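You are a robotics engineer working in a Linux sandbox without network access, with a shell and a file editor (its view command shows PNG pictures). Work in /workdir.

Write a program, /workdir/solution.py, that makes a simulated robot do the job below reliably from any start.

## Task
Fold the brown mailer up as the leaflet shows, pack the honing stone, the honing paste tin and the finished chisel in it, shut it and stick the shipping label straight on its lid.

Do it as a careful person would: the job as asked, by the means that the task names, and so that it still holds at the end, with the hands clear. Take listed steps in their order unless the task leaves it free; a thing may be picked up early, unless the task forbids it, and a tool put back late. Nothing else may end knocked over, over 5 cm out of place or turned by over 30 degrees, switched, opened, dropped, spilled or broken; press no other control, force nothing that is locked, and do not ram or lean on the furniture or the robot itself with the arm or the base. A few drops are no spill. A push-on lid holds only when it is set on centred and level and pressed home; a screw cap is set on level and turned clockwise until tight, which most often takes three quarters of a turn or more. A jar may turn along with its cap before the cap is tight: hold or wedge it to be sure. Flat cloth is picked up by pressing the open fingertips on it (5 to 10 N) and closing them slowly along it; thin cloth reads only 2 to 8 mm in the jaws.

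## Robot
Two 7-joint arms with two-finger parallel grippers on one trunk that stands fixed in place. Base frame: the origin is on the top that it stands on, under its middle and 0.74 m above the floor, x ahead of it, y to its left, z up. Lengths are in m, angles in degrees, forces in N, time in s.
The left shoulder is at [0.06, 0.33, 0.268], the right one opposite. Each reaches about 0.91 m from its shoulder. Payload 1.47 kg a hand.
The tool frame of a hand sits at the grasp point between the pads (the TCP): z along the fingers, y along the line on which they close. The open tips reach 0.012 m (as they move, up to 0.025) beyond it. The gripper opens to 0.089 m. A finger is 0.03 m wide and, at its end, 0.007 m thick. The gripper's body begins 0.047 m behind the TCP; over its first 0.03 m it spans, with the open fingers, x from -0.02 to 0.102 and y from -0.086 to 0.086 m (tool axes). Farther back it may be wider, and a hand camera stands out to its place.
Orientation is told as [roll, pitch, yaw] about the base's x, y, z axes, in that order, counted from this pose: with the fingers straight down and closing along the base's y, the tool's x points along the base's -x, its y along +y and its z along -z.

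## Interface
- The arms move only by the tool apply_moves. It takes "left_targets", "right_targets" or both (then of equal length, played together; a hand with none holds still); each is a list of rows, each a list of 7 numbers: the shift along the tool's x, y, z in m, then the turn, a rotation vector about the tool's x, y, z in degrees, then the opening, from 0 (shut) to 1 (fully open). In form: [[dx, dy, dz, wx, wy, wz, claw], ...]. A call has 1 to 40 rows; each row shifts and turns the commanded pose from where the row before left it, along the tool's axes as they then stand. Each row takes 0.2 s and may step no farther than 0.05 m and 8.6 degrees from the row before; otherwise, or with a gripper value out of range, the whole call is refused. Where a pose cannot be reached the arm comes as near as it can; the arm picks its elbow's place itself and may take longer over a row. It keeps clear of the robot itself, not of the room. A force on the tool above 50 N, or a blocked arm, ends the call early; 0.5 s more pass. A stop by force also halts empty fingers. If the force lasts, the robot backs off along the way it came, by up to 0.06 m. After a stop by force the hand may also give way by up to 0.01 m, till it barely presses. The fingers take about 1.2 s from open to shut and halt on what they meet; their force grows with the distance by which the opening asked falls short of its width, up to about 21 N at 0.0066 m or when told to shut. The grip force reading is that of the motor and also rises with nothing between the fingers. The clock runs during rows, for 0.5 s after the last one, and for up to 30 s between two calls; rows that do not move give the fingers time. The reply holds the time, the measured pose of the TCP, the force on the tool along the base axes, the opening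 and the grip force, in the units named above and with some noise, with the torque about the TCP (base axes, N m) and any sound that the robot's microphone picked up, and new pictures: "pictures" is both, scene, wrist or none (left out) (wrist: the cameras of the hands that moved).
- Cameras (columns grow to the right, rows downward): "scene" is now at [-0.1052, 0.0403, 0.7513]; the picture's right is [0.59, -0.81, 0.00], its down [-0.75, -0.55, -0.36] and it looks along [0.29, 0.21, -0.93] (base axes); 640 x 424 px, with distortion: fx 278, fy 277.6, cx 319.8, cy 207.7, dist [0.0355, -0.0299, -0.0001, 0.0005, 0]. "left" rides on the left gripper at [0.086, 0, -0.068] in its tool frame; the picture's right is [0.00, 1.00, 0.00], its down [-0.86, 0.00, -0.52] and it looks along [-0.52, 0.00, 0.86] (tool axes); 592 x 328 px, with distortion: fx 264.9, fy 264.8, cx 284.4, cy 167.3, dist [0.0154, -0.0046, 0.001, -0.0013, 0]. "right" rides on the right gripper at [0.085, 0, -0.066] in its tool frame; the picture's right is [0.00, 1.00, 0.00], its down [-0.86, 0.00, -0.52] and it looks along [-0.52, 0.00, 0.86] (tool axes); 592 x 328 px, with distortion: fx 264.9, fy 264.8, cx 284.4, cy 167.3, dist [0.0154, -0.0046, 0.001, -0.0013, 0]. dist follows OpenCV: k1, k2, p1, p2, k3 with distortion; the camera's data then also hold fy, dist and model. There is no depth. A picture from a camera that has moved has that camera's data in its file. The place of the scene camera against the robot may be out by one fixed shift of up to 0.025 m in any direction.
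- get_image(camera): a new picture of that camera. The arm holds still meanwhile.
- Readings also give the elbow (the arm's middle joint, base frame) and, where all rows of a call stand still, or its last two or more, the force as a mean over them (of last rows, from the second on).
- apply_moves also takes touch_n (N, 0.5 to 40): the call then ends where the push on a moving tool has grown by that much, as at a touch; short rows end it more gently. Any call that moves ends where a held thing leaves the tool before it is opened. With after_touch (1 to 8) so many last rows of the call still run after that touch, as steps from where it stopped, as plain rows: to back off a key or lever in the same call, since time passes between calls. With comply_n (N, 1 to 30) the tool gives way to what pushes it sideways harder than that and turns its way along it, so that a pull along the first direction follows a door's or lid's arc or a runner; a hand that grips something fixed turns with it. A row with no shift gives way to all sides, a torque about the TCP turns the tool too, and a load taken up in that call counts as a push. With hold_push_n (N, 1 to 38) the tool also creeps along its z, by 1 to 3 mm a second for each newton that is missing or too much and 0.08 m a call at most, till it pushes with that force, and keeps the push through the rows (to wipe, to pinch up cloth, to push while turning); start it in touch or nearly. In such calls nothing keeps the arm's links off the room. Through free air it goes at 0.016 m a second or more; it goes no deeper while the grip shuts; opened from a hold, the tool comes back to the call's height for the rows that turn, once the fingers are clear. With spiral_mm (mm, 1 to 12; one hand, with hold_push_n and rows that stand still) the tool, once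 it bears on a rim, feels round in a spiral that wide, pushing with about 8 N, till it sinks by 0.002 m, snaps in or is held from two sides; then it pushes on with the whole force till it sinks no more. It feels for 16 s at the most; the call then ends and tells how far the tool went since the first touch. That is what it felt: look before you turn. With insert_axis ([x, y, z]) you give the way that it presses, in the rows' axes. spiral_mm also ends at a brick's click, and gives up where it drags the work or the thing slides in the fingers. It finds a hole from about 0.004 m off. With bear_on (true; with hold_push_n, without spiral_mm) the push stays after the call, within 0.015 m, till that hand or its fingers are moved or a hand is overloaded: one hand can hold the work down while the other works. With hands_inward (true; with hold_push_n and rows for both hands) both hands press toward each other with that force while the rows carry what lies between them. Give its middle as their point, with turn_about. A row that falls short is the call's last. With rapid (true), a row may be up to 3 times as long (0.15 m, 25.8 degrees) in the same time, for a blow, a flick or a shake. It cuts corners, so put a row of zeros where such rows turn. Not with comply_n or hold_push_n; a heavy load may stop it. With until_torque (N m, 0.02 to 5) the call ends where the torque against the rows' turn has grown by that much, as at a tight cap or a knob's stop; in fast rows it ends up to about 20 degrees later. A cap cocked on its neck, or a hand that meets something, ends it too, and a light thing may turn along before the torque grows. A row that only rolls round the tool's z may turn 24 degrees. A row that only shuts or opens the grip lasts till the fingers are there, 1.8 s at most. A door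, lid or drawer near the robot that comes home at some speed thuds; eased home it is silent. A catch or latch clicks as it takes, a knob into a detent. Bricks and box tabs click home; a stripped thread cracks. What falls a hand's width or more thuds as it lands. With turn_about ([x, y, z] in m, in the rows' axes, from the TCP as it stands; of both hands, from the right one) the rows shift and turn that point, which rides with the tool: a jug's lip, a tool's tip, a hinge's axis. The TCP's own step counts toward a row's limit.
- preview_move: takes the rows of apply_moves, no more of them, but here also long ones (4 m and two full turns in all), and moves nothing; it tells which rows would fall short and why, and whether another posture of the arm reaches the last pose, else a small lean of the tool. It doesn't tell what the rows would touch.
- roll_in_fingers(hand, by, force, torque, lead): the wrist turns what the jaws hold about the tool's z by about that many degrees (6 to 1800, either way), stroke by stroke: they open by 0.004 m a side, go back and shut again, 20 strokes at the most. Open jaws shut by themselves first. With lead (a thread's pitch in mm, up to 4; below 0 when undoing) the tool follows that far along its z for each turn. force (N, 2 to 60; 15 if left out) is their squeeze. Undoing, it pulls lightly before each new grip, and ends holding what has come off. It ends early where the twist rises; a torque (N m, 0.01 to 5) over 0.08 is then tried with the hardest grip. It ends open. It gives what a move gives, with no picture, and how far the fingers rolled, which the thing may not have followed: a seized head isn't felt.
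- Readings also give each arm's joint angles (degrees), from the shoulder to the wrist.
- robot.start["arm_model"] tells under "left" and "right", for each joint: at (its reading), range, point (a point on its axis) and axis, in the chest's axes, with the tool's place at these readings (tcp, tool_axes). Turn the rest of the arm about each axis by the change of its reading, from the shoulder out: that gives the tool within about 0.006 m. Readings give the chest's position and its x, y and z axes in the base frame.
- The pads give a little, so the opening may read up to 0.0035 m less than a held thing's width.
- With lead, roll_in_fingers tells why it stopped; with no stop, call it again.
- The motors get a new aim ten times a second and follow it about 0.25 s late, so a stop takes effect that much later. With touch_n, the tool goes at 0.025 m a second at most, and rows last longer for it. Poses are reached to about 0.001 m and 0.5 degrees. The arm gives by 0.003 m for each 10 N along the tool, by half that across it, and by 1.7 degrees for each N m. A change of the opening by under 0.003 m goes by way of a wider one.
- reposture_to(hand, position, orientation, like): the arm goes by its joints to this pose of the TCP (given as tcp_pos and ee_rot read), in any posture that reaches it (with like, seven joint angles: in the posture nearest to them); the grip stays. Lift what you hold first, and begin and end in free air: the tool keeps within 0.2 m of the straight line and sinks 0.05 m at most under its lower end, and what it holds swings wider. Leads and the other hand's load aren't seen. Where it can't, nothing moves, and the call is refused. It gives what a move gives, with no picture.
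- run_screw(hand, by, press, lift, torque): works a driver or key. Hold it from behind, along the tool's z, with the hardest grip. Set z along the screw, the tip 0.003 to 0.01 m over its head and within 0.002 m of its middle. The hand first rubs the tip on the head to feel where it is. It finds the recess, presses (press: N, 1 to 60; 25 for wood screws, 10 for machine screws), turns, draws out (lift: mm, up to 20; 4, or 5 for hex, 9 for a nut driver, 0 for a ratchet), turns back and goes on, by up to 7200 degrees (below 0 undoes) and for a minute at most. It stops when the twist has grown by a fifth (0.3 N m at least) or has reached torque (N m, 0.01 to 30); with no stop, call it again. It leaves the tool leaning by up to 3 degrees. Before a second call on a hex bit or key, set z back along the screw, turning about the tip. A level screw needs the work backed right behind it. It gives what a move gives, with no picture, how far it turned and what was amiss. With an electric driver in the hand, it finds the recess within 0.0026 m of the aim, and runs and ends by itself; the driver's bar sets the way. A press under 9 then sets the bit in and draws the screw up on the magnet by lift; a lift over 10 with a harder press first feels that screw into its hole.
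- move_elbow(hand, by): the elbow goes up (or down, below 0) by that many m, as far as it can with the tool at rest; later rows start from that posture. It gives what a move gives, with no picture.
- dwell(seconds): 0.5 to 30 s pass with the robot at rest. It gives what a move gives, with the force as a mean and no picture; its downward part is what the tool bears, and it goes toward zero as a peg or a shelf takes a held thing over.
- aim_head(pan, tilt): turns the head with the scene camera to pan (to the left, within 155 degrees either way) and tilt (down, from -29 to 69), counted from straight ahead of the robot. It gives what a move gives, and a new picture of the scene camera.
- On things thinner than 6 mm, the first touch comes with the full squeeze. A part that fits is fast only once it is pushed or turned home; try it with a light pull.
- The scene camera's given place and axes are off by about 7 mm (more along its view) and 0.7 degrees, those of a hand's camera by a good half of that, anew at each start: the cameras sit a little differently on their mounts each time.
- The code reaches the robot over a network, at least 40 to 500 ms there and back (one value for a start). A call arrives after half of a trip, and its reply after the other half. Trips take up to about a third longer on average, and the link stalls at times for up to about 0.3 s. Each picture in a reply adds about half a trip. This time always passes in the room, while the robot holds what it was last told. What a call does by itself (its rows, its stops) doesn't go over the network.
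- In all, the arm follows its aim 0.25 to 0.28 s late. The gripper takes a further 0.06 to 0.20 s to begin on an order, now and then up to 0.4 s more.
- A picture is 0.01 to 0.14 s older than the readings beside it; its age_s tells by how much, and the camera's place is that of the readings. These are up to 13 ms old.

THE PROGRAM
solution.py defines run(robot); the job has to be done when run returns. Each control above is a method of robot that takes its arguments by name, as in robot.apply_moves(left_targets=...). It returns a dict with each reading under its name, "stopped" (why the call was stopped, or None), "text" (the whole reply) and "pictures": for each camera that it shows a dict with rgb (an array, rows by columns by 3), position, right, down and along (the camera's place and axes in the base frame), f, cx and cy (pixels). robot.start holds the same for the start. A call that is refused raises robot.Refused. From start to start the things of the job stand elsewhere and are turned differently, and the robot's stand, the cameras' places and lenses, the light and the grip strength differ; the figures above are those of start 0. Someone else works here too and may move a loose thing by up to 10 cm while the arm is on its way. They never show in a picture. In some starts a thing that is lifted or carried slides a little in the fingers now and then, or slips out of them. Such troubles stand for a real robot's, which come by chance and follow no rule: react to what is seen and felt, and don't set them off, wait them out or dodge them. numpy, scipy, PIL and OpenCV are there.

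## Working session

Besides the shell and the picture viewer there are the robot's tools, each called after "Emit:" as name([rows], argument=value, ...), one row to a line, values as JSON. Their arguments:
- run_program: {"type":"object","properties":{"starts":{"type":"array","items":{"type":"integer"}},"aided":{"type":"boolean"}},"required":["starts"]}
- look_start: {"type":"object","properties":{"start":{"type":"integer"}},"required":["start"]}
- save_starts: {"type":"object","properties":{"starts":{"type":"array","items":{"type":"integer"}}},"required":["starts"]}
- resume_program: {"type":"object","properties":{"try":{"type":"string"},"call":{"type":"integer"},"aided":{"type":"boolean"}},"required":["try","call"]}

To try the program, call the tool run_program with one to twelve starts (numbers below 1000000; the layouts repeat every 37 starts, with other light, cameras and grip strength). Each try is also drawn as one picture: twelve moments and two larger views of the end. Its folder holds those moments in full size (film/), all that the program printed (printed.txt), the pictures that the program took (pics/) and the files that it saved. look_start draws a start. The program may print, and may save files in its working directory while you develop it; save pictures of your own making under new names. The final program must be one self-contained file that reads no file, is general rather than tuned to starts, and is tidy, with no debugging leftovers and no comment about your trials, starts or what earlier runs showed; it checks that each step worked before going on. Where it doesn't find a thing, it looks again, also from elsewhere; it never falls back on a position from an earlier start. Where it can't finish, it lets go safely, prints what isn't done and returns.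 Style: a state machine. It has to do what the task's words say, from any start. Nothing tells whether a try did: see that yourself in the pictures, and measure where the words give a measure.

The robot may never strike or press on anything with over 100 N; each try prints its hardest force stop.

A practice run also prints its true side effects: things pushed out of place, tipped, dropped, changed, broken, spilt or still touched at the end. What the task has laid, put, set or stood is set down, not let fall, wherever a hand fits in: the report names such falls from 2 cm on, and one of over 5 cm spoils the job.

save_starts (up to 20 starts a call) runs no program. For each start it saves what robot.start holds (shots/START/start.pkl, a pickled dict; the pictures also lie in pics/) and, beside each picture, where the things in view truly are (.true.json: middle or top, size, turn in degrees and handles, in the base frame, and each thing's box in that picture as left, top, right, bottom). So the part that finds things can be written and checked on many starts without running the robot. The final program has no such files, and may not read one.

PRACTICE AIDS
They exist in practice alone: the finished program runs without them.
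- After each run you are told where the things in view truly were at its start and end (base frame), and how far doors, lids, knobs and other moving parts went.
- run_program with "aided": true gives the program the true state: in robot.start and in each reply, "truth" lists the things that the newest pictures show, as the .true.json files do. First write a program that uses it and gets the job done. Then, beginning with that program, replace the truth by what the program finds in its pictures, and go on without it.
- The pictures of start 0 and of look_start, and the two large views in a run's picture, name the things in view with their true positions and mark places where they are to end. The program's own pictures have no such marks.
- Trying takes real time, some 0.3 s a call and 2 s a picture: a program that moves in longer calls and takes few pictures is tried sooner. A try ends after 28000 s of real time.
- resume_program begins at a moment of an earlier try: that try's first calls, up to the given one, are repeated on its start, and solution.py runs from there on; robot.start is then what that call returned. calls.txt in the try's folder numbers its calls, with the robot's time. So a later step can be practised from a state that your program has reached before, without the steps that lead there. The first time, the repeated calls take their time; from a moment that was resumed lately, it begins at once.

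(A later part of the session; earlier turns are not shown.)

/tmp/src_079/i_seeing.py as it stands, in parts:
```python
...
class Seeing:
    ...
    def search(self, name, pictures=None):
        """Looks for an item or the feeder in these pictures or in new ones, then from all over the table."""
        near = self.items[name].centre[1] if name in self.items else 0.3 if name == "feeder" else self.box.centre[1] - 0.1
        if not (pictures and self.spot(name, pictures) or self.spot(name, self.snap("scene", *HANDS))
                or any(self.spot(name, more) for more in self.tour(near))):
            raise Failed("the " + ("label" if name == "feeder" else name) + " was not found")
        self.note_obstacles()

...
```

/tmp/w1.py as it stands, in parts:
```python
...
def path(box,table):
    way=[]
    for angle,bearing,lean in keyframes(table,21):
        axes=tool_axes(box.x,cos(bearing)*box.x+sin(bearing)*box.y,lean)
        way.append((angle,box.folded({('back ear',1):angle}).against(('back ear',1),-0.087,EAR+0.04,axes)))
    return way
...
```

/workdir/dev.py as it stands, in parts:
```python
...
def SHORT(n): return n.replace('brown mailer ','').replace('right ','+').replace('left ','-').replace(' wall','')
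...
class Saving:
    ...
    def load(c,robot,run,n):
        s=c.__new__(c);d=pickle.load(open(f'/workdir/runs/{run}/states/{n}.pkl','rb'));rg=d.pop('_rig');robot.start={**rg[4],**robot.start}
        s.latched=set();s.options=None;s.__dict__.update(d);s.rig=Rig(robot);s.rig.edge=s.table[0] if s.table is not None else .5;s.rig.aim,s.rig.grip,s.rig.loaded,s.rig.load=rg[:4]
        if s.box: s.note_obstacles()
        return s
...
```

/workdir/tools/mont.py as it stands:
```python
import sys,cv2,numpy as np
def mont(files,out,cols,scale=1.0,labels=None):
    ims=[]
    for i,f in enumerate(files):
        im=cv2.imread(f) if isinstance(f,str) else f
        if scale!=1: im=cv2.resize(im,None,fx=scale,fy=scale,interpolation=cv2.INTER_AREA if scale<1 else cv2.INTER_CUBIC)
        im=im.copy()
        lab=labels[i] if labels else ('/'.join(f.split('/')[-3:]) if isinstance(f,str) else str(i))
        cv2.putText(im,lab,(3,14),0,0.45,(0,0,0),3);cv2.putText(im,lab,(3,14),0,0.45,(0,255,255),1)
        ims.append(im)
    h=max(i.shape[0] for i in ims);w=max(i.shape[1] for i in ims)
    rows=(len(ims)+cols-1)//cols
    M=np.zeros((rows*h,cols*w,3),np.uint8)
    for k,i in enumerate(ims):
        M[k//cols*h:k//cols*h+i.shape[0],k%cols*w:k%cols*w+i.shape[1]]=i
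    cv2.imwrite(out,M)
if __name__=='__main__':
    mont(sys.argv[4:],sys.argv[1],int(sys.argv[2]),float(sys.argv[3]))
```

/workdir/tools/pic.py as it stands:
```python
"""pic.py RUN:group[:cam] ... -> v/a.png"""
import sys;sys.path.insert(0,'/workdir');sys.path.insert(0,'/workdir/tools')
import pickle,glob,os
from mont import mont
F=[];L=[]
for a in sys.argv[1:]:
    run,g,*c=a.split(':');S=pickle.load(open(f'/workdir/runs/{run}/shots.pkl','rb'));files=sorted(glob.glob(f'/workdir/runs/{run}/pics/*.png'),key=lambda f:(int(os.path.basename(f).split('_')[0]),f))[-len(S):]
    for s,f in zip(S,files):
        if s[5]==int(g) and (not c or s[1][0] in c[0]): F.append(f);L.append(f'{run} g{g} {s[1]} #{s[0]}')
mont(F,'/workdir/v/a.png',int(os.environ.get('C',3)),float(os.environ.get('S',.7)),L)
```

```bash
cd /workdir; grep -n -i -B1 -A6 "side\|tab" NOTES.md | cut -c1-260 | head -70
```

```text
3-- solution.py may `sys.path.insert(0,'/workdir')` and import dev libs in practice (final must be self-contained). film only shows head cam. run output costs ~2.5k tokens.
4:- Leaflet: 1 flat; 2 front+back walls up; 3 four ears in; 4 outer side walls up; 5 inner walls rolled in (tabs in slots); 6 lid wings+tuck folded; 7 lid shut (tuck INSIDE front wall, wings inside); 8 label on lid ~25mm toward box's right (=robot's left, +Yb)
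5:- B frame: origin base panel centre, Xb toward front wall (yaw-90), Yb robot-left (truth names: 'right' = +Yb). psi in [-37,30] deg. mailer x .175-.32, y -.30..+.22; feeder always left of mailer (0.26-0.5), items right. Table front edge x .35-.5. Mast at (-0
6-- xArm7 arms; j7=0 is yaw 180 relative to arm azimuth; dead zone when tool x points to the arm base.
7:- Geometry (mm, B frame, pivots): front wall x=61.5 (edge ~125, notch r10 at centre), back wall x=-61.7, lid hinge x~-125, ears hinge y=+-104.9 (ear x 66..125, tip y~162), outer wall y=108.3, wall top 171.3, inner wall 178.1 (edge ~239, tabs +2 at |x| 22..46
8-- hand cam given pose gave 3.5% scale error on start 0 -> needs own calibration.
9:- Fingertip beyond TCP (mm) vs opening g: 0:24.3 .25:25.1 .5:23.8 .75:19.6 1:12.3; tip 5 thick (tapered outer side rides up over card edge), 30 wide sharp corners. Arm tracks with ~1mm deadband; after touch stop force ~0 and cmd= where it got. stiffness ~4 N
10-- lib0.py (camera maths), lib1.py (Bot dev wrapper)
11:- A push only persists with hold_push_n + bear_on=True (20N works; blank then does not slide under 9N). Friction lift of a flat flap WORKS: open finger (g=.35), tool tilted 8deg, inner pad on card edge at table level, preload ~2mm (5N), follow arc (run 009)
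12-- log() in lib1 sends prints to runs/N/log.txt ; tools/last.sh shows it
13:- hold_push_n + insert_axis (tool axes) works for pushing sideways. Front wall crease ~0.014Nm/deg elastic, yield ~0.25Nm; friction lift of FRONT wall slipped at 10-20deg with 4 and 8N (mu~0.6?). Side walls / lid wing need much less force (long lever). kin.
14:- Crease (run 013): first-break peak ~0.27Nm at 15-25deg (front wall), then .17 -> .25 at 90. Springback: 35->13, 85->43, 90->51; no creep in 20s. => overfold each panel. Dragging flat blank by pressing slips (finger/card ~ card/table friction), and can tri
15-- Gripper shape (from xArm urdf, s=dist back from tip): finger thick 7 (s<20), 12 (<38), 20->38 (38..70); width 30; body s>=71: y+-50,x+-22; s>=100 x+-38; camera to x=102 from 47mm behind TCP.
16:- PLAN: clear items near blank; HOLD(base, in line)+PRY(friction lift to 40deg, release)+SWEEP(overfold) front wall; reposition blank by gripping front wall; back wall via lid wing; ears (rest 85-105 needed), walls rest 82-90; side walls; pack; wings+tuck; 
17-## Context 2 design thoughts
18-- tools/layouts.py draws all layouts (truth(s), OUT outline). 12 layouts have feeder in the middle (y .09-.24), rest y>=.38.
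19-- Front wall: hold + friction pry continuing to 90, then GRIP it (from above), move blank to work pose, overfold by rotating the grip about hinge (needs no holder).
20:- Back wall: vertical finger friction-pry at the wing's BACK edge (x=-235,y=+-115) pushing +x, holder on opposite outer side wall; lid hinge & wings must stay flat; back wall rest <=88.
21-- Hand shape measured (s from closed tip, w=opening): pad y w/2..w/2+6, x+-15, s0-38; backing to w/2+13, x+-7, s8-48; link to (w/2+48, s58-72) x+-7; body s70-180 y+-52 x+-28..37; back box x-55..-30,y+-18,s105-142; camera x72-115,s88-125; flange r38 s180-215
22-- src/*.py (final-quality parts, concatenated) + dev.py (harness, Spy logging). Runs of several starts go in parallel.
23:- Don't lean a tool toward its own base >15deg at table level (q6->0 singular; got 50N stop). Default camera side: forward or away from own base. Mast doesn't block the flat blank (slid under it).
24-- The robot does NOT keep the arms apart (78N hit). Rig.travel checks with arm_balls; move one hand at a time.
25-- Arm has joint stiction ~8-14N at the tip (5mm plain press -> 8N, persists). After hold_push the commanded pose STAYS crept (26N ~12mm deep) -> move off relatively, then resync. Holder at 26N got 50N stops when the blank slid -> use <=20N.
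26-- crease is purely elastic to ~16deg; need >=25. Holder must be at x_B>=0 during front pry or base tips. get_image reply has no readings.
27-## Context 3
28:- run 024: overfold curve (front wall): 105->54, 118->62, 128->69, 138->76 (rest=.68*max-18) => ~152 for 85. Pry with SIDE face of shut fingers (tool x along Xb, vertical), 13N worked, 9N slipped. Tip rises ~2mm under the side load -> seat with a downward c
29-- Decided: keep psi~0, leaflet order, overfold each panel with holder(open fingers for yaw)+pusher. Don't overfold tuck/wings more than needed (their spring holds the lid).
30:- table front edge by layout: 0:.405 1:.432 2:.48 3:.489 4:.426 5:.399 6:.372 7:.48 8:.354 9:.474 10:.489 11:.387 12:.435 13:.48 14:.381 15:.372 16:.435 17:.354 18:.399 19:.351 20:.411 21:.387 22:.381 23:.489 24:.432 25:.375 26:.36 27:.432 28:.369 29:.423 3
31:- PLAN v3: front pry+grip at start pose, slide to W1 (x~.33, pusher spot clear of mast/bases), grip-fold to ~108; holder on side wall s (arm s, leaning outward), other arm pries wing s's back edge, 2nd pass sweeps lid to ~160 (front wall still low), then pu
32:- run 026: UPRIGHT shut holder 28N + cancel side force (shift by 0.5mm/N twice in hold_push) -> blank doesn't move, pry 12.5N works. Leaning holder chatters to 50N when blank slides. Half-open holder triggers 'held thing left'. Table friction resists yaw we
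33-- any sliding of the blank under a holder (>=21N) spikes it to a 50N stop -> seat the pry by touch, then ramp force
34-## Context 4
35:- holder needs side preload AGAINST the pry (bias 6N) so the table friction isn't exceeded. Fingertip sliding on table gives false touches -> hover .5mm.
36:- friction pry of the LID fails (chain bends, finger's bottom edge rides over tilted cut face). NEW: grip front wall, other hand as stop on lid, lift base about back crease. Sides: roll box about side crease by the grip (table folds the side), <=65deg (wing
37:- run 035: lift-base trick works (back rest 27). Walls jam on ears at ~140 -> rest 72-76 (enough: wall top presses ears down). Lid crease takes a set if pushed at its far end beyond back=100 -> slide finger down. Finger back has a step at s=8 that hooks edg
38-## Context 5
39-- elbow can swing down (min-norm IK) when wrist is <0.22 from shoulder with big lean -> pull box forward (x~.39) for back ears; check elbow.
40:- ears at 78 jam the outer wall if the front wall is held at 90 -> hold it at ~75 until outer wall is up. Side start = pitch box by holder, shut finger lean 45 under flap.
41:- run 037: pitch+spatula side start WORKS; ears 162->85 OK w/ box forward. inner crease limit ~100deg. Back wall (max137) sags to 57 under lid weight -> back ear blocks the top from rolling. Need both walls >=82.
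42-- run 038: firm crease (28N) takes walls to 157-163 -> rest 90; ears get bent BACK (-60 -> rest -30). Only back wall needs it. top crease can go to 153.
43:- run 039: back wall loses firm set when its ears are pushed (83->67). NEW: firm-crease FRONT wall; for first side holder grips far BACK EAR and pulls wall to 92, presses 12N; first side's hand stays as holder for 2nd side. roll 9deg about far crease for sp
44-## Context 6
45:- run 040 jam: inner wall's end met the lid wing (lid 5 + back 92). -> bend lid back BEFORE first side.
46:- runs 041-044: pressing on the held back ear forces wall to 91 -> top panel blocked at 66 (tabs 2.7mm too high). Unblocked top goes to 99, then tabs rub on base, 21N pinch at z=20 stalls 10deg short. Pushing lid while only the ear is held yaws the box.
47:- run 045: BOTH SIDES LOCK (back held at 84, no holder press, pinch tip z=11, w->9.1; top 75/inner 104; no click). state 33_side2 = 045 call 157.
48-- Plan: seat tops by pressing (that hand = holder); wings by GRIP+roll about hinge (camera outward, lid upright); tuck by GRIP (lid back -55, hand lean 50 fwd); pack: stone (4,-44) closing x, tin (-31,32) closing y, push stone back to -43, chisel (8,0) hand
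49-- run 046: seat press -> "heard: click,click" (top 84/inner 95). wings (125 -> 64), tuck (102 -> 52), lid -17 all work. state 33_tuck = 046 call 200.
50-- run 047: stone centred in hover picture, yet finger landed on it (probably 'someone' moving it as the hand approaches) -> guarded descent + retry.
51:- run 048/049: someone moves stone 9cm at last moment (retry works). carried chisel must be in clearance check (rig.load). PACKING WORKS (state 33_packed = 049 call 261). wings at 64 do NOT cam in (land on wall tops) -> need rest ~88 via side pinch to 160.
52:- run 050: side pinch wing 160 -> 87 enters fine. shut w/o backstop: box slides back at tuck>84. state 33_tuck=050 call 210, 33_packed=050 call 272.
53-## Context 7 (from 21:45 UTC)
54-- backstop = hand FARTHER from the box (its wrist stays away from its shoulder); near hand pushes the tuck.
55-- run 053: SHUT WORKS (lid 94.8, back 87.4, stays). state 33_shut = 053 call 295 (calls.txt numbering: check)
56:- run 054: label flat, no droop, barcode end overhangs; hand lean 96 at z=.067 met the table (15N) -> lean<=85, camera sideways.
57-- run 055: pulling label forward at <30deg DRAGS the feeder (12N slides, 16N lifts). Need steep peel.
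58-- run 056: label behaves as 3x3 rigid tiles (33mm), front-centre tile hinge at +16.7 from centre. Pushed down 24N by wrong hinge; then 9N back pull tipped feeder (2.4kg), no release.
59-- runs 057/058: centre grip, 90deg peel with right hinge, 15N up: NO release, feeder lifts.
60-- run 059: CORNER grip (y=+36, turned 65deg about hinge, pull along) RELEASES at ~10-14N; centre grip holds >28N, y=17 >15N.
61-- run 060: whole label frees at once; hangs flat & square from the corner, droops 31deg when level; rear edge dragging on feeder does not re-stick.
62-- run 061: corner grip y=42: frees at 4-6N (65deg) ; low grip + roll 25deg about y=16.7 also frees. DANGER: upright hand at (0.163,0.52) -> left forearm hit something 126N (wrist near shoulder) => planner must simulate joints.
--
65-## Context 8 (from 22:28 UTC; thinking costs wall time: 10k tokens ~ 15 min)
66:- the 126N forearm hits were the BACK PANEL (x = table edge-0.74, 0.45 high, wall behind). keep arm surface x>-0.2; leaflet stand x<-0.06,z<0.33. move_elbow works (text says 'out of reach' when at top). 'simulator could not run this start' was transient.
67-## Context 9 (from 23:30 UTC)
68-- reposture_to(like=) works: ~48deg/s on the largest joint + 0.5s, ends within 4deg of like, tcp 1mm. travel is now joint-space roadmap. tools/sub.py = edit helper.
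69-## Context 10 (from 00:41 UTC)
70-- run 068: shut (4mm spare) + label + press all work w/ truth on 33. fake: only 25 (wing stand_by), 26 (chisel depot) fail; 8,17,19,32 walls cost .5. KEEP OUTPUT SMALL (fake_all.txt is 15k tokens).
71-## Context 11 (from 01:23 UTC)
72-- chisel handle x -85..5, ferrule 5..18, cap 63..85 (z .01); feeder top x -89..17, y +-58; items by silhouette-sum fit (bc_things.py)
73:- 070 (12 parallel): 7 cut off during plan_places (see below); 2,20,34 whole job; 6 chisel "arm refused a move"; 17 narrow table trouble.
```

```bash
cd /workdir; grep -E "^#(244|247|248|249|253) " runs/080_start1112/log.txt | sed -E "s/'//g; s/array//g"; echo; grep -E "s fold_side:20[047]" runs/080_start61/log.txt runs/080_start1131/log.txt | sed -E "s/'//g; s/array//g" | cut -c20-420 | head -12; python tools/pic.py 080_start1112:36
```

```text
#244 428s fold_side:200<act:110  l[387.3 288.4 126.3] F=[1.2, 0.3, -0.7] w=26.8 {-back ear: 86.6, +inner: 7.4, -front ear: 88.7, +wall top: 8.9, -wall top: 1.3, +outer: 90.4, +front ear: 90.1, -lid wing: 1.3, -inner: 1.1, back: 85.2}[([0.379, 0.161, 0.004], 95.0, 1)] 
#247 0s snap:15<snap:84 get_image {-back ear: 86.6, +inner: 7.4, -front ear: 88.7, +wall top: 8.9, -wall top: 1.3, +outer: 90.4, +front ear: 90.1, -lid wing: 1.3, -inner: 1.1}[([0.38, 0.161, 0.004], 95.0, 1)] taken
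#248 438s fold_side:204<act:110  l[384.7 255.   39.8] F=[-1.2, 1.5, 3.3] w=33.0 {+inner: 83.5, +outer: 89.5, -back ear: 87.2, +front ear: 89.5, +wall top: 72.1, -front ear: 88.7, -wall top: 1.3, front: 91.3, -lid wing: 1.3, -inner: 1.1}[([0.38, 0.16, 0.003], 94.0, 1)] 
#249 440s fold_side:207<act:110  l[385.  265.7  37.8] F=[-0.4, 0.7, 6.1] w=9.4 r[371.1  52.2  45.1] F=[-0.9, -2.3, -0.4] w=3.3 {+inner: 111.1, +outer: 90.0, -back ear: 87.5, +front ear: 89.6, +wall top: 69.0, -front ear: 88.6, -wall top: 1.3, -lid wing: 1.3, -inner: 1.1, front: 91.3}[([0.381, 0.16, 0.003], 94.0, 1)] 
#253 448s stroke_home:236<fold_side:216  l[385.1 267.2  39.4] F=[-0.7, 2.2, 6.8] w=9.3 {+inner: 114.5, +outer: 90.2, +front ear: 89.8, -back ear: 86.6, +wall top: 65.4, -front ear: 88.5, -wall top: 1.2, -lid wing: 1.3, -inner: 1.0, front: 91.3}[([0.379, 0.161, 0.003], 95.0, 1)] 

g.txt:#227 362s fold_side:200<act:110  r[ 386.6 -248.9  126. ] F=[1.2, -1.5, -0.4] w=26.1 {+back ear: 86.9, -inner: 7.3, +front ear: 86.8, -wall top: 8.8, -front ear: 90.0, -outer: 90.4, +lid wing: 1.3}[([0.374, -0.122, 0.004], 87.0, 2)] 
g.txt:#231 370s fold_side:204<act:110  r[ 382.4 -216.1   39.5] F=[0.0, -0.2, 0.9] w=32.2 {-inner: 63.3, -outer: 90.0, +back ear: 87.1, -front ear: 89.6, -wall top: 92.2, +front ear: 86.8, +lid wing: 1.3, front: 89.3, back: 84.7}[([0.375, -0.122, 0.002], 87.0, 0)] 
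g.txt:#232 373s fold_side:207<act:110  r[ 382.7 -228.    38.1] F=[-0.7, 1.0, 4.4] w=9.4 {-inner: 109.1, -outer: 90.0, +back ear: 87.0, -front ear: 89.6, -wall top: 71.0, +front ear: 86.7, +lid wing: 1.3, front: 89.3, back: 84.2}[([0.375, -0.122, 0.002], 87.0, 0)] 
g.txt:#250 400s fold_side:200<act:110  l[396.1   3.3 126.5] F=[-0.8, 1.2, 0.4] w=26.4 {-inner: 100.2, -outer: 90.0, -front ear: 89.6, -wall top: 80.2, +inner: 6.0, -back ear: 89.6, +wall top: 6.8, +outer: 90.4, +front ear: 90.0, +lid wing: 1.2, +back ear: 90.0}[([0.377, -0.123, 0.002], 87.0, 0)] 
g.txt:#254 408s fold_side:204<act:110  l[395.6 -32.1  39.3] F=[-1.3, -1.0, 0.5] w=45.7 {-inner: 100.2, -outer: 89.8, +inner: 56.2, +outer: 88.5, -front ear: 89.6, +front ear: 89.5, -wall top: 80.2, +wall top: 90.6, -back ear: 89.6, front: 89.3, back: 84.7}[([0.376, -0.123, 0.002], 87.0, 0)] stopped in row 26 (left hand): the held thing left the tool; the commanded pose is now the measured one
g.txt:#255 409s fold_side:204<act:110  l[396.3 -31.   39.1] F=[1.4, 0.5, 3.4] w=33.4 {-inner: 100.2, -outer: 89.8, +inner: 62.4, +outer: 89.3, -front ear: 89.6, +front ear: 89.5, -wall top: 80.2, +wall top: 92.0, -back ear: 89.6, front: 89.3, back: 84.7}[([0.377, -0.123, 0.002], 87.0, 0)] 
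g.txt:#256 412s fold_side:207<act:110  l[396.8 -19.8  38.4] F=[0.3, 1.9, 6.4] w=9.5 {-inner: 100.2, -outer: 89.9, +inner: 109.0, +outer: 90.0, +front ear: 89.6, -front ear: 89.6, +wall top: 71.2, -wall top: 80.2, -back ear: 89.6, front: 89.3, back: 84.7}[([0.377, -0.124, 0.002], 87.0, 0)] 
log.txt:#254 419s fold_side:200<act:110  r[ 331.9 -209.4  124.4] F=[-0.1, -1.4, -0.1] w=26.7 {+back ear: 88.3, -inner: 6.0, +front ear: 87.6, -wall top: 7.0, -outer: 90.4, -front ear: 90.0, +lid wing: 1.3, back: 84.3}[([0.329, -0.081, 0.002], 89.0, 0)] stops so far: 1, the hardest at 50 N
log.txt:#258 428s fold_side:204<act:110  r[ 340.6 -174.7   38.5] F=[-0.4, 1.1, 0.3] w=33.4 {-inner: 66.1, -outer: 89.8, +back ear: 90.9, -wall top: 91.8, -front ear: 89.6, +front ear: 87.5, +lid wing: 1.3, front: 90.2, back: 84.6}[([0.334, -0.078, 0.002], 92.0, 0)] stops so far: 1, the hardest at 50 N
log.txt:#259 430s fold_side:207<act:110  l[315.1  24.9  46.3] F=[3.1, -2.2, -0.3] w=2.9 r[ 341.3 -184.5   38.8] F=[-2.3, 1.6, 5.3] w=10.0 {-inner: 108.1, -outer: 89.9, +back ear: 90.1, -wall top: 72.1, -front ear: 89.6, +front ear: 87.5, +lid wing: 1.3, back: 83.8}[([0.335, -0.08, 0.002], 91.0, 0)] stops so far: 1, the hardest at 50 N
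log.txt:#277 460s fold_side:200<act:110  l[349.   46.2 125.2] F=[-0.6, 0.3, -0.7] w=26.5 {-inner: 98.9, -outer: 89.9, -front ear: 89.6, -wall top: 81.4, +inner: 6.1, -back ear: 89.6, +wall top: 7.0, +outer: 90.4, +front ear: 90.0, +lid wing: 1.2, +back ear: 90.0}[([0.333, -0.081, 0.002], 88.0, 0)] stops so far: 1, the hardest at 50 N
log.txt:#281 469s fold_side:204<act:110  l[350.4  11.2  39.3] F=[0.0, -0.5, 1.8] w=36.0 {-inner: 99.0, -outer: 89.9, +inner: 60.4, +outer: 90.0, -front ear: 89.6, -wall top: 81.4, +wall top: 91.6, -back ear: 89.6, front: 90.2, back: 84.7}[([0.333, -0.081, 0.002], 89.0, 0)] stops so far: 1, the hardest at 50 N | stopped in row 26 (left hand): the held thing left the tool; the commanded pose is now t
```

View /workdir/v/a.png

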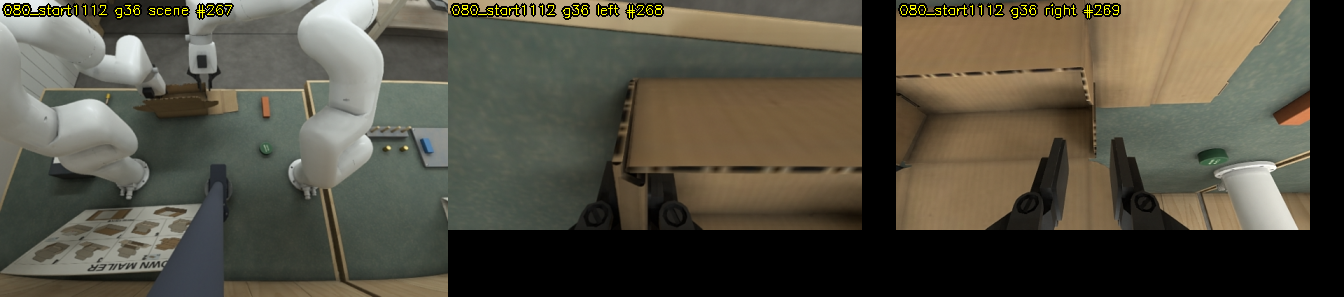

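```bash
cd /workdir; cat dev.py | head -150; cat tools/calls.py
```

```text
"""dev harness: loads src/*.py into one namespace, adds logging + truth"""
import sys, glob, time, pickle, os
for f in sorted(glob.glob('/workdir/src/*.py')): exec(compile(open(f).read(),f,'exec'),globals())
np.set_printoptions(precision=4,suppress=True,linewidth=220)
TRUTH={};REC=[]
class Spy:
    def __init__(s,robot):
        s._r=robot;REC.append(('start',{},{a:b for a,b in robot.start.items() if a not in('pictures','truth','text')}));s.start=robot.start;s.Refused=robot.Refused;s.n=0;s.take(robot.start);s.quiet=False
    def take(s,rep):
        for t in rep.get('truth') or []: TRUTH[t['name'].replace('brown mailer ','')]=t
    def __getattr__(s,name):
        f=getattr(s._r,name)
        def g(**k):
            s.n+=1;rep=f(**k);s.take(rep);REC.append((name,k,{a:b for a,b in rep.items() if a not in('pictures','truth','text')}));pickle.dump(REC,open('rec.pkl','wb'))
            fr=sys._getframe(1);names=[]
            while fr:
                if fr.f_code.co_name not in('call','play','together','move','shift','run','<lambda>','<module>','g') and ('/workdir' in fr.f_code.co_filename or 'solution' in fr.f_code.co_filename): names.append(f'{fr.f_code.co_name}:{fr.f_lineno}')
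                fr=fr.f_back
            hs=[h for h in HANDS if h+'_targets' in k or k.get('hand')==h or np.linalg.norm(rep.get(h+'_wrist_force',0))>2.5]
            extra=[l for l in rep['text'].split('\n') if not l.startswith(('left_','right_','time_s','chest','head','left joints','right joints','truth'))]
            ex=' | '.join(extra).replace("the force on the tool changed by as much as was asked; the commanded pose now lies on the row's line, as far along as the tool got",'touch')[:230]
            o=f"#{s.n} {rep.get('time_s',0):.0f}s {'<'.join(names[:2])} {name if name!='apply_moves' else ''}"
            for h in hs: o+=f" {h[0]}{np.round(np.array(rep[h+'_tcp_pos'])*1e3,1)} F={rep[h+'_wrist_force']} w={rep[h+'_gripper_width']*1e3:.1f}"+(f" T={rep[h+'_ft_torque']} q={np.round(rep[h+'_joint angles']).astype(int)}" if VERB[0] else '')+(f" ELBOW{rep[h+'_elbow'][2]:.2f}" if rep[h+'_elbow'][2]<0.3 else '')
            if rep.get('truth'):
                T=rep['truth'];o+=' '+str({SHORT(t['name']):t['now'] for t in T if 'now' in t and abs(t['now'])>0.9})+str([(t['centre'],t['yaw'],t['tilt']) for t in T if t['name']=='brown mailer'])
            print(o,ex);return rep
        return g
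VERB=[0]
def SHORT(n): return n.replace('brown mailer ','').replace('right ','+').replace('left ','-').replace(' wall','')
def log(): sys.stdout=open('log.txt','w',buffering=1)
def true_box():
    t=TRUTH['brown mailer'];R=turn(UP,t['yaw']-90);return vec(t['centre'][0],t['centre'][1],0),R[:,0],R[:,1]
def start_no(): return int(os.getcwd().split('start')[-1].split('_')[0].split('/')[0])
def ang(n): return TRUTH[n]['now']
TNAME={'front':'front wall','back':'back wall','lid':'lid','tuck':'tuck flap'}
for _s,_n in((1,'right'),(-1,'left')):
    for _k,_v in(('front ear','front ear'),('back ear','back ear'),('outer','outer wall'),('top','wall top'),('inner','inner wall'),('wing','lid wing')): TNAME[_k,_s]=_n+' '+_v
def true_mailer(things,old=None):
    T={t['name'].replace('brown mailer ',''):t for t in things}
    b=T.get('brown mailer')
    folds=dict(old.folds) if old else {}
    for k,v in TNAME.items():
        if v in T: folds[k]=T[v]['now']
    if b is None and old is None: return None
    x0=[*b['centre'][:2],b['yaw']-90] if b else [*old.centre[:2],old.facing]
    def res(p):
        m=Mailer(p[:2],p[2],folds);o=[(p[0]-x0[0])*(1 if b else .01),(p[1]-x0[1])*(1 if b else .01),(p[2]-x0[2])*(.001 if b else 1e-5)]
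        for k,v in TNAME.items():
            if v in T:
                R,sh=m.frame(PANELS[k][0]);out=R@PANELS[k][2];d=vec(*T[v]['pivot'])-(R@PANELS[k][1]+sh)
                if PANELS[k][0]=='base' or k[0] in('top','inner'): o+=list(d[:2])
                else: ax=np.cross(out,R[:,2]);o+=list((d-ax*(d@ax))[:2]*0.5)
        return o
    p=optimize.least_squares(res,x0,x_scale=[.001,.001,.3]).x
    return Mailer(p[:2],p[2],folds)
EDGE=[.405,.432,.48,.489,.426,.399,.372,.48,.354,.474,.489,.387,.435,.48,.381,.372,.435,.354,.399,.351,.411,.387,.381,.489,.432,.375,.36,.432,.369,.423,.441,.429,.351,.471,.432,.408,.42]
EDGE=[v+.006 for v in EDGE];EDGE[26]=.312
YMIN=[.72-.005*v for v in (226,255,277,213,232,305,305,228,242,274,265,262,226,305,305,228,305,232,270,320,300,320,230,305,305,305,232,262,222,305,262,222,305,228,228,262,228)]
def table_of(n): n%=37;return vec(EDGE[n],YMIN[n]+.01,YMIN[n]+1.2)
def item_of(t): return Item(t['name'],(t['centre'][0],t['centre'][1],max(0,t['centre'][2]-SIZES[t['name']][2]/2-.0005)),t['yaw'])
class Saving:
    def begin(s,name):
        n=s.rig.robot.n+getattr(s,'n0',0);print('STEP',name,'after call',n)
        d={k:v for k,v in s.__dict__.items() if k not in('rig','steps')};d['_rig']=(s.rig.aim,s.rig.grip,s.rig.loaded,s.rig.load,{k:v for k,v in s.rig.reply.items() if k!='pictures'})
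        d['tries']={**s.tries,name:s.tries[name]-1};d['n0']=n
        try: os.makedirs('states',exist_ok=True);pickle.dump(d,open(f'states/{n}.pkl','wb'))
        except Exception as e: print('nosave',e)
    @classmethod
    def load(c,robot,run,n):
        s=c.__new__(c);d=pickle.load(open(f'/workdir/runs/{run}/states/{n}.pkl','rb'));rg=d.pop('_rig');robot.start={**rg[4],**robot.start}
        s.latched=set();s.options=None;s.__dict__.update(d);s.rig=Rig(robot);s.rig.edge=s.table[0] if s.table is not None else .5;s.rig.aim,s.rig.grip,s.rig.loaded,s.rig.load=rg[:4]
        if s.box: s.note_obstacles()
        return s
def sn(n): return n if isinstance(n,str) else ('+' if n[1]>0 else '-')+''.join(w[0] for w in n[0].split())
def diff(box,true,lim=3):
    d=true.local(box.centre)*1e3
    return f'({d[0]:4.1f},{d[1]:4.1f},{box.facing-true.facing:4.1f}) '+' '.join(f'{sn(n)}:{box.folds[n]:.0f}/{true.folds[n]:.0f}' for n in NAMES[1:] if abs(box.folds[n]-true.folds[n])>lim)
class Checked(Saving,Job):
    """the real program; logs how far what it sees is from the truth, if there is any"""
    note=('survey',);things=()
    def snap(s,*names):
        P=[];s.things=[];s.group=getattr(s,'group',0)+1
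        for c in names:
            P+=Job.snap(s,c);th=s.rig.reply.get('truth') or [];s.things+=th
            SHOTS.append((s.rig.robot.n,c,{k:v for k,v in s.rig.reply.items() if k not in('pictures','truth','text')},th,s.note,s.group))
        pickle.dump(SHOTS,open('shots.pkl','wb'));return P
    def observe(s,expected):
        s.note=('look',s.box.centre,s.box.facing,s.box.folds,expected,dict(s.busy),dict(s.settled));t=time.process_time()
        try: return Job.observe(s,expected)
        finally:
            print('LOOK',s.group,f'{time.process_time()-t:.1f}s',diff(s.box,true_mailer(s.things,s.box),4) if s.things else np.r_[s.box.centre[:2],s.box.facing],{sn(n):round(s.box.folds[n]) for n in expected or {}},'TIPPED'*s.box.tipped);s.note=('other',)
    def spot(s,name,pictures,doubtful=False):
        old=s.items.get(name);ok=Job.spot(s,name,pictures,doubtful);t={t['name']:t for t in s.things}.get('shipping label' if name=='feeder' else name)
        if not doubtful or s.items.get(name) is not old:
            c,f=s.feeder if name=='feeder' and ok else (s.items[name].centre,s.items[name].facing) if name in s.items else (s.box.at(*s.packed[name]),0) if name in s.packed else (vec(0,0,0),0)
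            print('SPOT',s.group,name,ok,'doubtful'*doubtful,'packed'*(name in s.packed),c.round(3),round(f),t and ('err',((c-t['centre'])*1e3).round(0),round(wrap(f-t['yaw']+90*(name=='feeder'),180)),t['tilt']))
        return ok
    def slip(s,name,hand,place,rotation,pictures):
        r=Job.slip(s,name,hand,place,rotation,pictures);t={t['name']:t for t in s.things}.get('shipping label' if name=='label' else name);p,R=s.rig.pose(hand)
        print('SLIP',s.group,name,(r[0]*1e3).round(1),round(r[1],1),r[2],t and ('true',(((t['centre']-p)@R-place-(name!='label')*rotation@vec(0,0,t['size'][2]/2))*1e3).round(1),t['tilt'],t['yaw']));return r
    def spot_laid_label(s):
        ok=Job.spot_laid_label(s);t={t['name']:t for t in s.things}.get('shipping label')
        print('LABEL',ok,(s.box.local(s.label[0])*1e3).round(0),round(s.label[1]-s.box.facing,1),t and ('true',(s.box.local(vec(*t['centre']))*1e3).round(0),round(t['yaw']-90-s.box.facing),t['tilt'],t['foot_top_z']));return ok
    def plan_places(s):
        pickle.dump({k:c.__dict__ for k,c in s.cameras.items()},open('cams.pkl','wb'));print('TABLE',s.table,diff(s.box,true_mailer(s.things,s.box)) if s.things else '')
        pickle.dump((s.box.centre,s.box.facing,s.table,s.feeder,{k:(v.centre,v.facing) for k,v in s.items.items()}),open('layout.pkl','wb'))
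        t=time.process_time();Job.plan_places(s);print('PLAN',round(time.process_time()-t,1),s.front_side,s.base_lean,s.label_side,plan_text(s))
    def attempt(s,action,*a):
        def act(*a):
            try: action(*a)
            except Failed:
                import traceback;print('WHERE',[f'{f.name}:{f.lineno}' for f in traceback.extract_tb(sys.exc_info()[2])][1:],getattr(s.rig,'why',''));s.rig.why='';raise
        return Job.attempt(s,act,*a)
    @classmethod
    def drive(c,robot):
        log()
        if robot.start['time_s']>1:
            import json;run,n,*k=json.load(open('/workdir/resume.json'))[str(start_no())];print('RESUMED',run,n);j=c.load(Spy(robot),run,n);j.steps=k[0] if k else 999;j.run()
        else: c(Spy(robot)).run()
    def change_place(s):
        if s.options: Job.change_place(s);print('PLAN again',plan_text(s))
    def next_step(s):
        s.steps=getattr(s,'steps',999)-1
        return Job.next_step(s) if s.steps>=0 else None
    def run(s):
        try: Job.run(s)
        finally:
            L=open('log.txt').read().split('\n');sys.__stdout__.write(f"calls {s.rig.robot.n} cpu {time.process_time():.0f} "+' | '.join(l[:70] for l in L if l.startswith(('trouble','not done','gave up')))[:400]+'\n')
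SHOTS=[]
def plan_text(s): return ' '.join(f"{k[:2] if isinstance(k,str) else k[0][0]}({v[0].centre[0]:.2f},{v[0].centre[1]:.2f},{v[0].facing:.0f},s{v[1]},{s.costs[k]:.2f})" for k,v in s.places.items())
for _c in (Mailer,Item,Rig,Arm,Camera): _c.__module__='dev'
import sys,re
run,a,b=sys.argv[1],int(sys.argv[2]),int(sys.argv[3]);keys=sys.argv[4:]
for i,l in enumerate(open(f'/workdir/runs/{run}/log.txt'),1):
    if not a<=i<=b or 'get_image' in l: continue
    m=re.search(r"(\{'.*?\}|\{\})(\[.*?\)\]|\[\])",l)
    if l[0]=='#' and m:
        d=eval(m[1]);pos=m[2].replace(' ','').strip('[()]')
        l=l[:m.start()]+' '.join(f'{k}={d.get(k,0):.0f}' for k in keys if k!='pos')+(' '+pos if 'pos' in keys else '')+l[m.end():]
    print(re.sub(r' +',' ',l.rstrip().replace('reposture_to','RP').replace("'",''))[:230])
```

```bash
cd /workdir; cat > /tmp/t1.py <<'EOF'
import pickle,sys
import numpy as np
sys.path.insert(0,'/workdir')
from dev import *
S=pickle.load(open('runs/080_start1112/shots.pkl','rb'))
for g in (33,34,35,36):
    T={}
    for n,c,rep,th,note,grp in S:
        if grp==g:
            for t in th: T[t['name'].replace('brown mailer ','')]=t
    print(g,{SHORT(k):v.get('now') for k,v in T.items() if 'now' in v},T.get('brown mailer',{}).get('tilt'))
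    if g==35:
        for k in ('right back ear','right front ear','right wall top','right outer wall','left outer wall','back wall','front wall','right lid wing','lid'):
            if k in T: print(k,T[k].get('pivot'))
EOF
python /tmp/t1.py; python tools/pic.py 080_start1112:35
```

```text
33 {'-back ear': 88.9, '-front ear': 88.8, '-outer': 0.1, '-wall top': -0.5, '-lid wing': 1.3, '-inner': 0.4, 'back': 83.5, 'front': 91.6, 'lid': 10.1, 'tuck flap': 0.6} 1
34 {'-back ear': 88.0, '-front ear': 88.8, '-outer': 0.1, '-wall top': -0.4, '-lid wing': 1.3, '-inner': 0.4, 'back': 83.4, 'front': 91.6, 'tuck flap': -1.5, 'lid': -14.9, '+back ear': 87.4, '+front ear': 89.3, '+lid wing': 0.1} 1
35 {'-back ear': 86.6, '+inner': 7.4, '-front ear': 88.7, '-outer': 0.7, '-wall top': 1.3, '+outer': 90.4, '+front ear': 90.1, '-lid wing': 1.3, '+lid wing': 0.1, '-inner': 1.1, 'back': 85.2, 'front': 91.6, '+wall top': 8.9} 1
right front ear [0.431, 0.271, 0.037]
right wall top [0.37, 0.269, 0.067]
right outer wall [0.37, 0.269, 0.004]
left outer wall [0.389, 0.053, 0.005]
back wall [0.318, 0.156, 0.004]
front wall [0.441, 0.166, 0.005]
right lid wing [0.284, 0.251, 0.121]
36 {'+inner': 117.7, '+outer': 90.3, '+wall top': 62.0, '-front ear': 88.9, '-back ear': 87.6, '-lid wing': 1.2, '-outer': 0.6, 'front': 91.2, '-wall top': 1.2, 'back': 84.3, '+front ear': 89.8, '+back ear': 89.9} 0
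```

View /workdir/v/a.png

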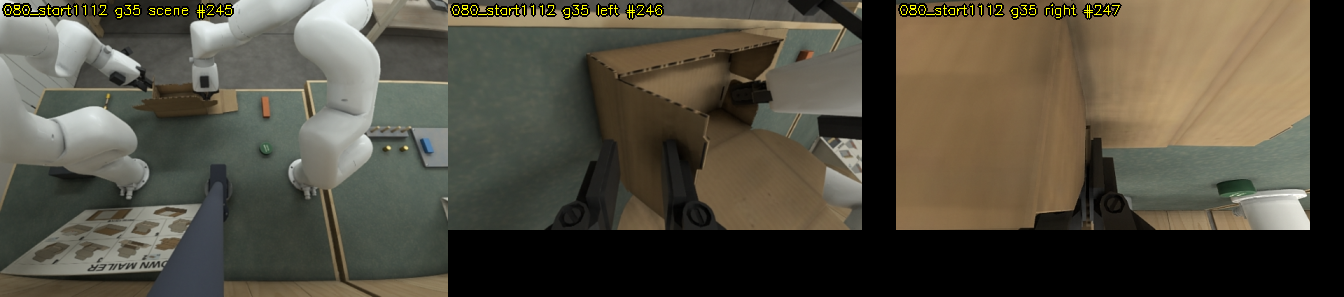

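```bash
cd /workdir; cat > /tmp/t2.py <<'EOF'
import sys,re,glob
for d in sorted(sum((glob.glob(f'/workdir/runs/{r}_start*') for r in sys.argv[1:]),[])):
    try: L=open(d+'/log.txt').read().split('\n')
    except: continue
    front=None;mx=0;out=[];step=None;after=None;tops={'+':0,'-':0};F=0;pushes=0
    for l in L:
        if l.startswith('STEP'):
            if step and 'crease_front' in step: after=front
            step=l
            if 'fold_side' in l: out.append(f'side@{front}')
        m=re.search(r"[ {]'front': ([\d.]+)",l)
        if m: front=float(m[1]); mx=max(mx,front)
        if step and 'crease_front' in step and 'push' in l and 'crease_front' in l: pushes+=1
        if step and 'fold_side' in step:
            for s in '+-':
                m=re.search(r"'\%swall top': ([\d.]+)"%s if s=='+' else r"'-wall top': ([\d.]+)",l)
                if m: tops[s]=max(tops[s],float(m[1]))
    if out: print(d.split('/')[-1],'max',mx,'pushes',pushes,'rest',after,' '.join(out[:3]),tops)
EOF
python /tmp/t2.py 071 072 073 074 075 080 | sed "s/'//g"
```

```text
071_start38 max 161.5 pushes 4 rest 89.5 side@89.9 side@88.8 {+: 92.2, -: 91.4}
071_start43 max 162.7 pushes 4 rest 92.0 side@92.1 side@91.2 {+: 90.7, -: 86.7}
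071_start45 max 159.0 pushes 4 rest 89.0 side@89.8 side@89.2 side@89.5 {+: 0, -: 0}
071_start48 max 161.9 pushes 4 rest 89.0 side@90.0 side@89.3 {+: 91.3, -: 91.7}
071_start49 max 161.9 pushes 4 rest 91.0 side@91.1 side@90.7 side@90.9 {+: 60.6, -: 75.4}
071_start50 max 161.5 pushes 6 rest 92.5 side@92.2 side@91.2 {+: 91.5, -: 94.0}
071_start54 max 161.7 pushes 4 rest 90.0 side@89.7 side@89.9 {+: 89.7, -: 91.6}
071_start62 max 160.8 pushes 4 rest 90.0 side@90.8 side@88.8 {+: 90.6, -: 89.8}
071_start69 max 161.8 pushes 4 rest 90.0 side@90.6 side@90.2 {+: 91.0, -: 97.9}
071_start93 max 160.4 pushes 4 rest 89.0 side@89.2 side@87.7 {+: 91.7, -: 96.0}
072_start45 max 90.5 pushes 0 rest None side@None side@88.4 {+: 85.4, -: 90.8}
073_start45 max 90.5 pushes 0 rest None side@None side@88.3 {+: 88.1, -: 90.9}
074_start102 max 163.0 pushes 4 rest 93.0 side@92.2 side@91.1 {+: 86.6, -: 92.1}
074_start130 max 159.0 pushes 4 rest 89.0 side@88.9 side@88.4 side@88.6 {+: 0, -: 0}
074_start51 max 159.8 pushes 4 rest 89.0 side@88.7 side@88.5 {+: 89.5, -: 90.3}
074_start52 max 162.4 pushes 4 rest 91.2 side@92.2 side@89.5 {+: 89.3, -: 90.7}
074_start58 max 161.6 pushes 4 rest 91.0 side@90.4 side@90.0 {+: 91.2, -: 89.6}
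074_start59 max 162.1 pushes 4 rest 91.0 side@91.8 side@90.6 {+: 90.0, -: 91.4}
074_start80 max 159.8 pushes 4 rest 89.0 side@91.0 side@88.0 {+: 91.7, -: 88.0}
074_start82 max 161.2 pushes 4 rest 90.0 side@89.2 side@89.1 {+: 92.3, -: 92.7}
074_start85 max 161.8 pushes 4 rest 90.0 side@89.5 side@89.3 side@89.2 {+: 78.7, -: 89.0}
074_start86 max 162.1 pushes 4 rest 91.0 side@91.2 side@89.6 {+: 88.9, -: 91.0}
074_start91 max 162.7 pushes 4 rest 92.0 side@92.2 side@90.7 {+: 98.4, -: 97.9}
074_start99 max 161.8 pushes 4 rest 90.0 side@91.1 side@90.7 side@90.7 {+: 0, -: 0}
075_start100 max 160.0 pushes 4 rest 90.0 side@90.6 side@89.7 {+: 97.6, -: 96.8}
075_start106 max 159.6 pushes 4 rest 89.0 side@91.1 side@88.8 {+: 98.8, -: 98.7}
075_start122 max 159.8 pushes 4 rest 89.0 side@90.4 side@89.1 {+: 98.9, -: 99.2}
075_start136 max 162.2 pushes 4 rest 90.0 side@91.4 side@90.4 {+: 99.1, -: 99.1}
075_start167 max 163.0 pushes 4 rest 92.0 side@92.2 side@90.8 {+: 99.2, -: 99.1}
075_start40 max 161.0 pushes 6 rest 87.0 side@87.9 side@87.2 {+: 98.9, -: 99.0}
075_start44 max 159.4 pushes 4 rest 89.0 side@89.4 side@88.7 {+: 91.8, -: 91.3}
075_start47 max 162.0 pushes 4 rest 91.0 side@91.2 side@89.6 {+: 98.5, -: 98.1}
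075_start53 max 159.9 pushes 4 rest 89.0 side@89.8 side@88.9 {+: 98.8, -: 98.7}
075_start64 max 162.1 pushes 4 rest 91.0 side@90.9 side@89.7 {+: 97.0, -: 96.0}
075_start72 max 160.1 pushes 4 rest 89.0 side@89.0 side@88.4 {+: 99.1, -: 99.4}
075_start73 max 161.6 pushes 4 rest 90.7 side@91.6 side@91.0 {+: 99.1, -: 98.7}
080_start1111 max 162.5 pushes 4 rest 91.0 side@91.3 side@91.0 {+: 99.2, -: 99.1}
080_start1112 max 162.9 pushes 4 rest 92.0 side@91.7 side@91.2 side@91.1 {+: 72.1, -: 92.1}
080_start1116 max 161.1 pushes 4 rest 90.0 side@88.5 side@88.8 {+: 99.4, -: 99.2}
080_start1118 max 161.9 pushes 4 rest 90.0 side@90.6 side@89.9 {+: 98.6, -: 98.2}
080_start1122 max 160.7 pushes 4 rest 90.0 side@89.8 side@89.2 {+: 99.1, -: 99.0}
080_start1123 max 161.0 pushes 4 rest 90.0 side@89.9 side@88.9 {+: 99.0, -: 99.4}
080_start1124 max 161.7 pushes 4 rest 91.0 side@90.0 side@90.1 {+: 97.9, -: 98.3}
080_start1125 max 161.7 pushes 4 rest 90.0 side@90.6 side@90.0 {+: 96.6, -: 96.9}
080_start1127 max 162.2 pushes 4 rest 90.0 side@89.9 side@89.7 {+: 94.6, -: 96.5}
080_start1130 max 160.2 pushes 4 rest 89.0 side@88.9 side@88.5 {+: 98.2, -: 97.5}
080_start1131 max 161.8 pushes 4 rest 90.0 side@90.8 side@90.2 {+: 92.5, -: 91.8}
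080_start61 max 161.0 pushes 4 rest 90.0 side@90.3 side@89.3 {+: 92.0, -: 92.2}
```

```bash
cd /workdir; cat > /tmp/t3.py <<'EOF'
import sys,re,glob
for d in sys.argv[1:]:
    L=open('/workdir/runs/'+d+'/log.txt').read().split('\n');o=[];on=0
    for l in L:
        if l.startswith('STEP'):
            on='fold_side' in l
            if on: o.append('\n  |');s='-' if '-1' in l else '+'
        if on and l[:1]=='#':
            m=re.search(r"(\{'.*?\})",l)
            if m:
                D=eval(m[1]);t=D.get(s+'wall top')
                if D.get(s+'outer',0)>60 and ('front' in D) and len(o)<60:
                    e=f"f{D['front']} t{t} b{D.get('back')}"
                    if not o or o[-1]!=e: o.append(e)
    print(d,' '.join(x[:200] for x in ', '.join(o).split('\n')).replace('|','\n'))
EOF
python /tmp/t3.py 075_start167 075_start73 080_start1111 074_start91 074_start102 074_start80 074_start85 071_start49 071_start50 080_start1112 | cut -c1-200
```

```text
075_start167    
, f90.8 tNone b87.6, f90.8 t99.1 b87.6, f90.8 t70.9 b87.2, f90.8 t77.3 b87.4, f90.8 t80.3 b87.5, f90.8 t80.8 b87.5, f90.8 t83.2 b87.5, f90.8 t83.3 b87.6, f90.8 t83.5 b87.6, f90.8 t84.5 b87.5, f90.8   
, f90.8 t8.0 b87.5, f90.8 t99.2 b87.5, f90.8 t71.5 b87.5, f90.8 t78.8 b87.5, f90.8 t79.4 b87.4, f90.7 t80.3 b87.4, f90.7 t83.9 b87.4, f90.7 t84.0 b87.4, f90.7 t84.1 b87.4
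075_start73    
, f91.1 t99.1 b87.1, f91.0 t82.4 b86.9, f91.0 t82.4 bNone,    
, f91.0 t6.4 bNone, f91.0 t98.7 b86.8, f91.0 t98.4 b86.8, f91.0 t71.3 b86.8, f91.0 t78.0 b86.8, f91.0 t79.0 bNone, f91.0 t80.5 bNone, f91.0 t81.9 b86.8, f91.0 t82.3 b86.8, f91.0 t82.6 b86.8
080_start1111    
, f91.2 tNone b87.3, f91.1 t99.2 b87.4, f91.0 t72.2 b86.9, f91.0 t78.1 b87.1, f91.0 t80.1 b87.2, f91.0 t81.0 b87.2, f91.0 t83.4 b87.2, f91.0 t83.2 b87.2, f91.0 t83.5 b87.2,    
, f91.0 t7.1 bNone, f91.0 t7.0 bNone, f91.0 t7.0 b87.2, f91.0 t99.1 b87.2, f91.0 t71.1 b87.2, f91.0 t78.1 b87.2, f91.0 t78.6 b87.2, f91.0 t80.0 b87.2, f91.0 t83.6 b87.1, f91.0 t84.0 b87.1
074_start91    
, f90.7 t82.8 bNone, f90.7 t82.8 b85.7, f90.7 t82.8 bNone,    
, f90.6 t7.4 b85.7, f90.6 t97.9 b85.8, f90.6 t97.6 b85.8, f90.6 t71.1 b85.8, f90.6 t78.5 b85.8, f90.6 t78.9 bNone, f90.6 t80.1 bNone, f90.6 t80.2 bNone, f90.6 t80.9 b85.8, f90.6 t81.7 b85.7
074_start102    
, f91.9 tNone b84.2, f91.2 t86.6 b84.2, f91.2 t70.8 b84.2, f91.2 t70.9 b83.8, f91.2 t69.2 b84.2, f91.2 t69.7 b84.3, f91.2 t74.4 b84.3, f91.2 t74.5 b83.8, f91.2 t74.4 b83.7, f91.2 t74.5 b83.7, f91.2   
, f91.1 t7.8 bNone, f91.1 t7.8 b83.7, f91.1 t92.1 b84.8, f91.1 t70.3 b84.6, f91.1 t74.6 b84.5, f91.1 t75.0 b84.5, f91.1 t76.3 b84.4, f91.1 t81.4 b84.4, f91.1 t81.3 b84.4, f91.1 t81.2 b84.4
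074_start80    
, f88.1 t88.0 bNone, f88.0 t77.1 bNone, f88.0 t77.1 b83.5,    
, f88.0 t7.1 bNone, f88.0 t91.7 b84.7, f88.0 t71.4 b84.3, f88.0 t74.7 b84.1, f88.0 t75.0 bNone, f88.0 t76.3 bNone, f88.0 t81.1 b83.7, f88.0 t80.9 b83.7, f88.0 t80.8 b83.7, f88.0 t80.9 b83.7
074_start85    
, f89.3 t66.4 bNone,    
, f89.3 t89.0 bNone, f89.3 t70.5 bNone, f89.3 t72.4 bNone, f89.3 t72.7 bNone, f89.3 t74.0 bNone, f89.3 t79.2 bNone, f89.3 t79.0 bNone, f89.3 t78.9 bNone, f89.3 t79.0 bNone, f89.2 t80.5 bNone, f89.2   
, f89.9 tNone bNone, f89.9 tNone b83.8, f89.9 t58.4 bNone, f89.9 t65.3 bNone, f89.9 t65.7 bNone, f89.9 t64.3 bNone, f89.9 t64.8 bNone, f89.9 t67.3 bNone, f89.9 t67.0 bNone, f89.9 t64.9 bNone, f89.9
071_start49    
,    
,    
, f91.6 t25.1 bNone, f91.4 t32.6 bNone,    
, f90.7 t50.3 bNone, f90.8 t58.3 bNone, f90.8 t59.0 bNone, f90.8 t59.2 b83.1, f90.8 t59.2 bNone,    
, f90.8 t7.5 bNone, f90.8 t75.4 b83.4, f90.8 t69.7 b83.4
071_start50    
, f91.2 t94.0 bNone, f91.2 t71.6 bNone, f91.2 t72.0 bNone, f91.2 t72.0 b84.4, f91.2 t72.1 b84.4, f91.2 t72.1 bNone,    
, f90.4 t6.4 bNone, f90.4 t6.3 b83.4, f90.4 t6.2 b83.4, f90.3 t91.5 b84.6, f90.3 t70.9 b84.5, f90.3 t71.0 b84.5
080_start1112    
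, f91.6 tNone b85.2, f91.3 t72.1 bNone, f91.3 t69.0 bNone, f91.3 t66.6 bNone, f91.3 t64.9 bNone, f91.3 t65.4 bNone, f91.3 t64.7 bNone, f91.3 t63.9 bNone, f91.2 t64.0 bNone, f91.2 t63.4 bNone, f91.2   
, f91.2 t6.1 bNone, f91.2 t92.1 b84.7, f91.2 t70.6 b84.7, f91.2 t74.3 b84.7, f91.2 t74.6 bNone, f91.2 t75.5 bNone, f91.2 t81.1 bNone, f91.2 t81.0 b84.6, f91.2 t81.0 bNone, f91.2 t81.0 b84.6, f91.2    
, f91.1 t39.5 bNone, f91.1 t49.0 bNone, f91.0 t44.2 bNone,    
, f91.1 t59.5 bNone, f91.1 t55.3 bNone,    
, f91.1 t38.4 bNone, f91.1 t40.2 bNone,    
, f91.1 t46.8 bNone, f91.1 t47.4 bNone,    
```

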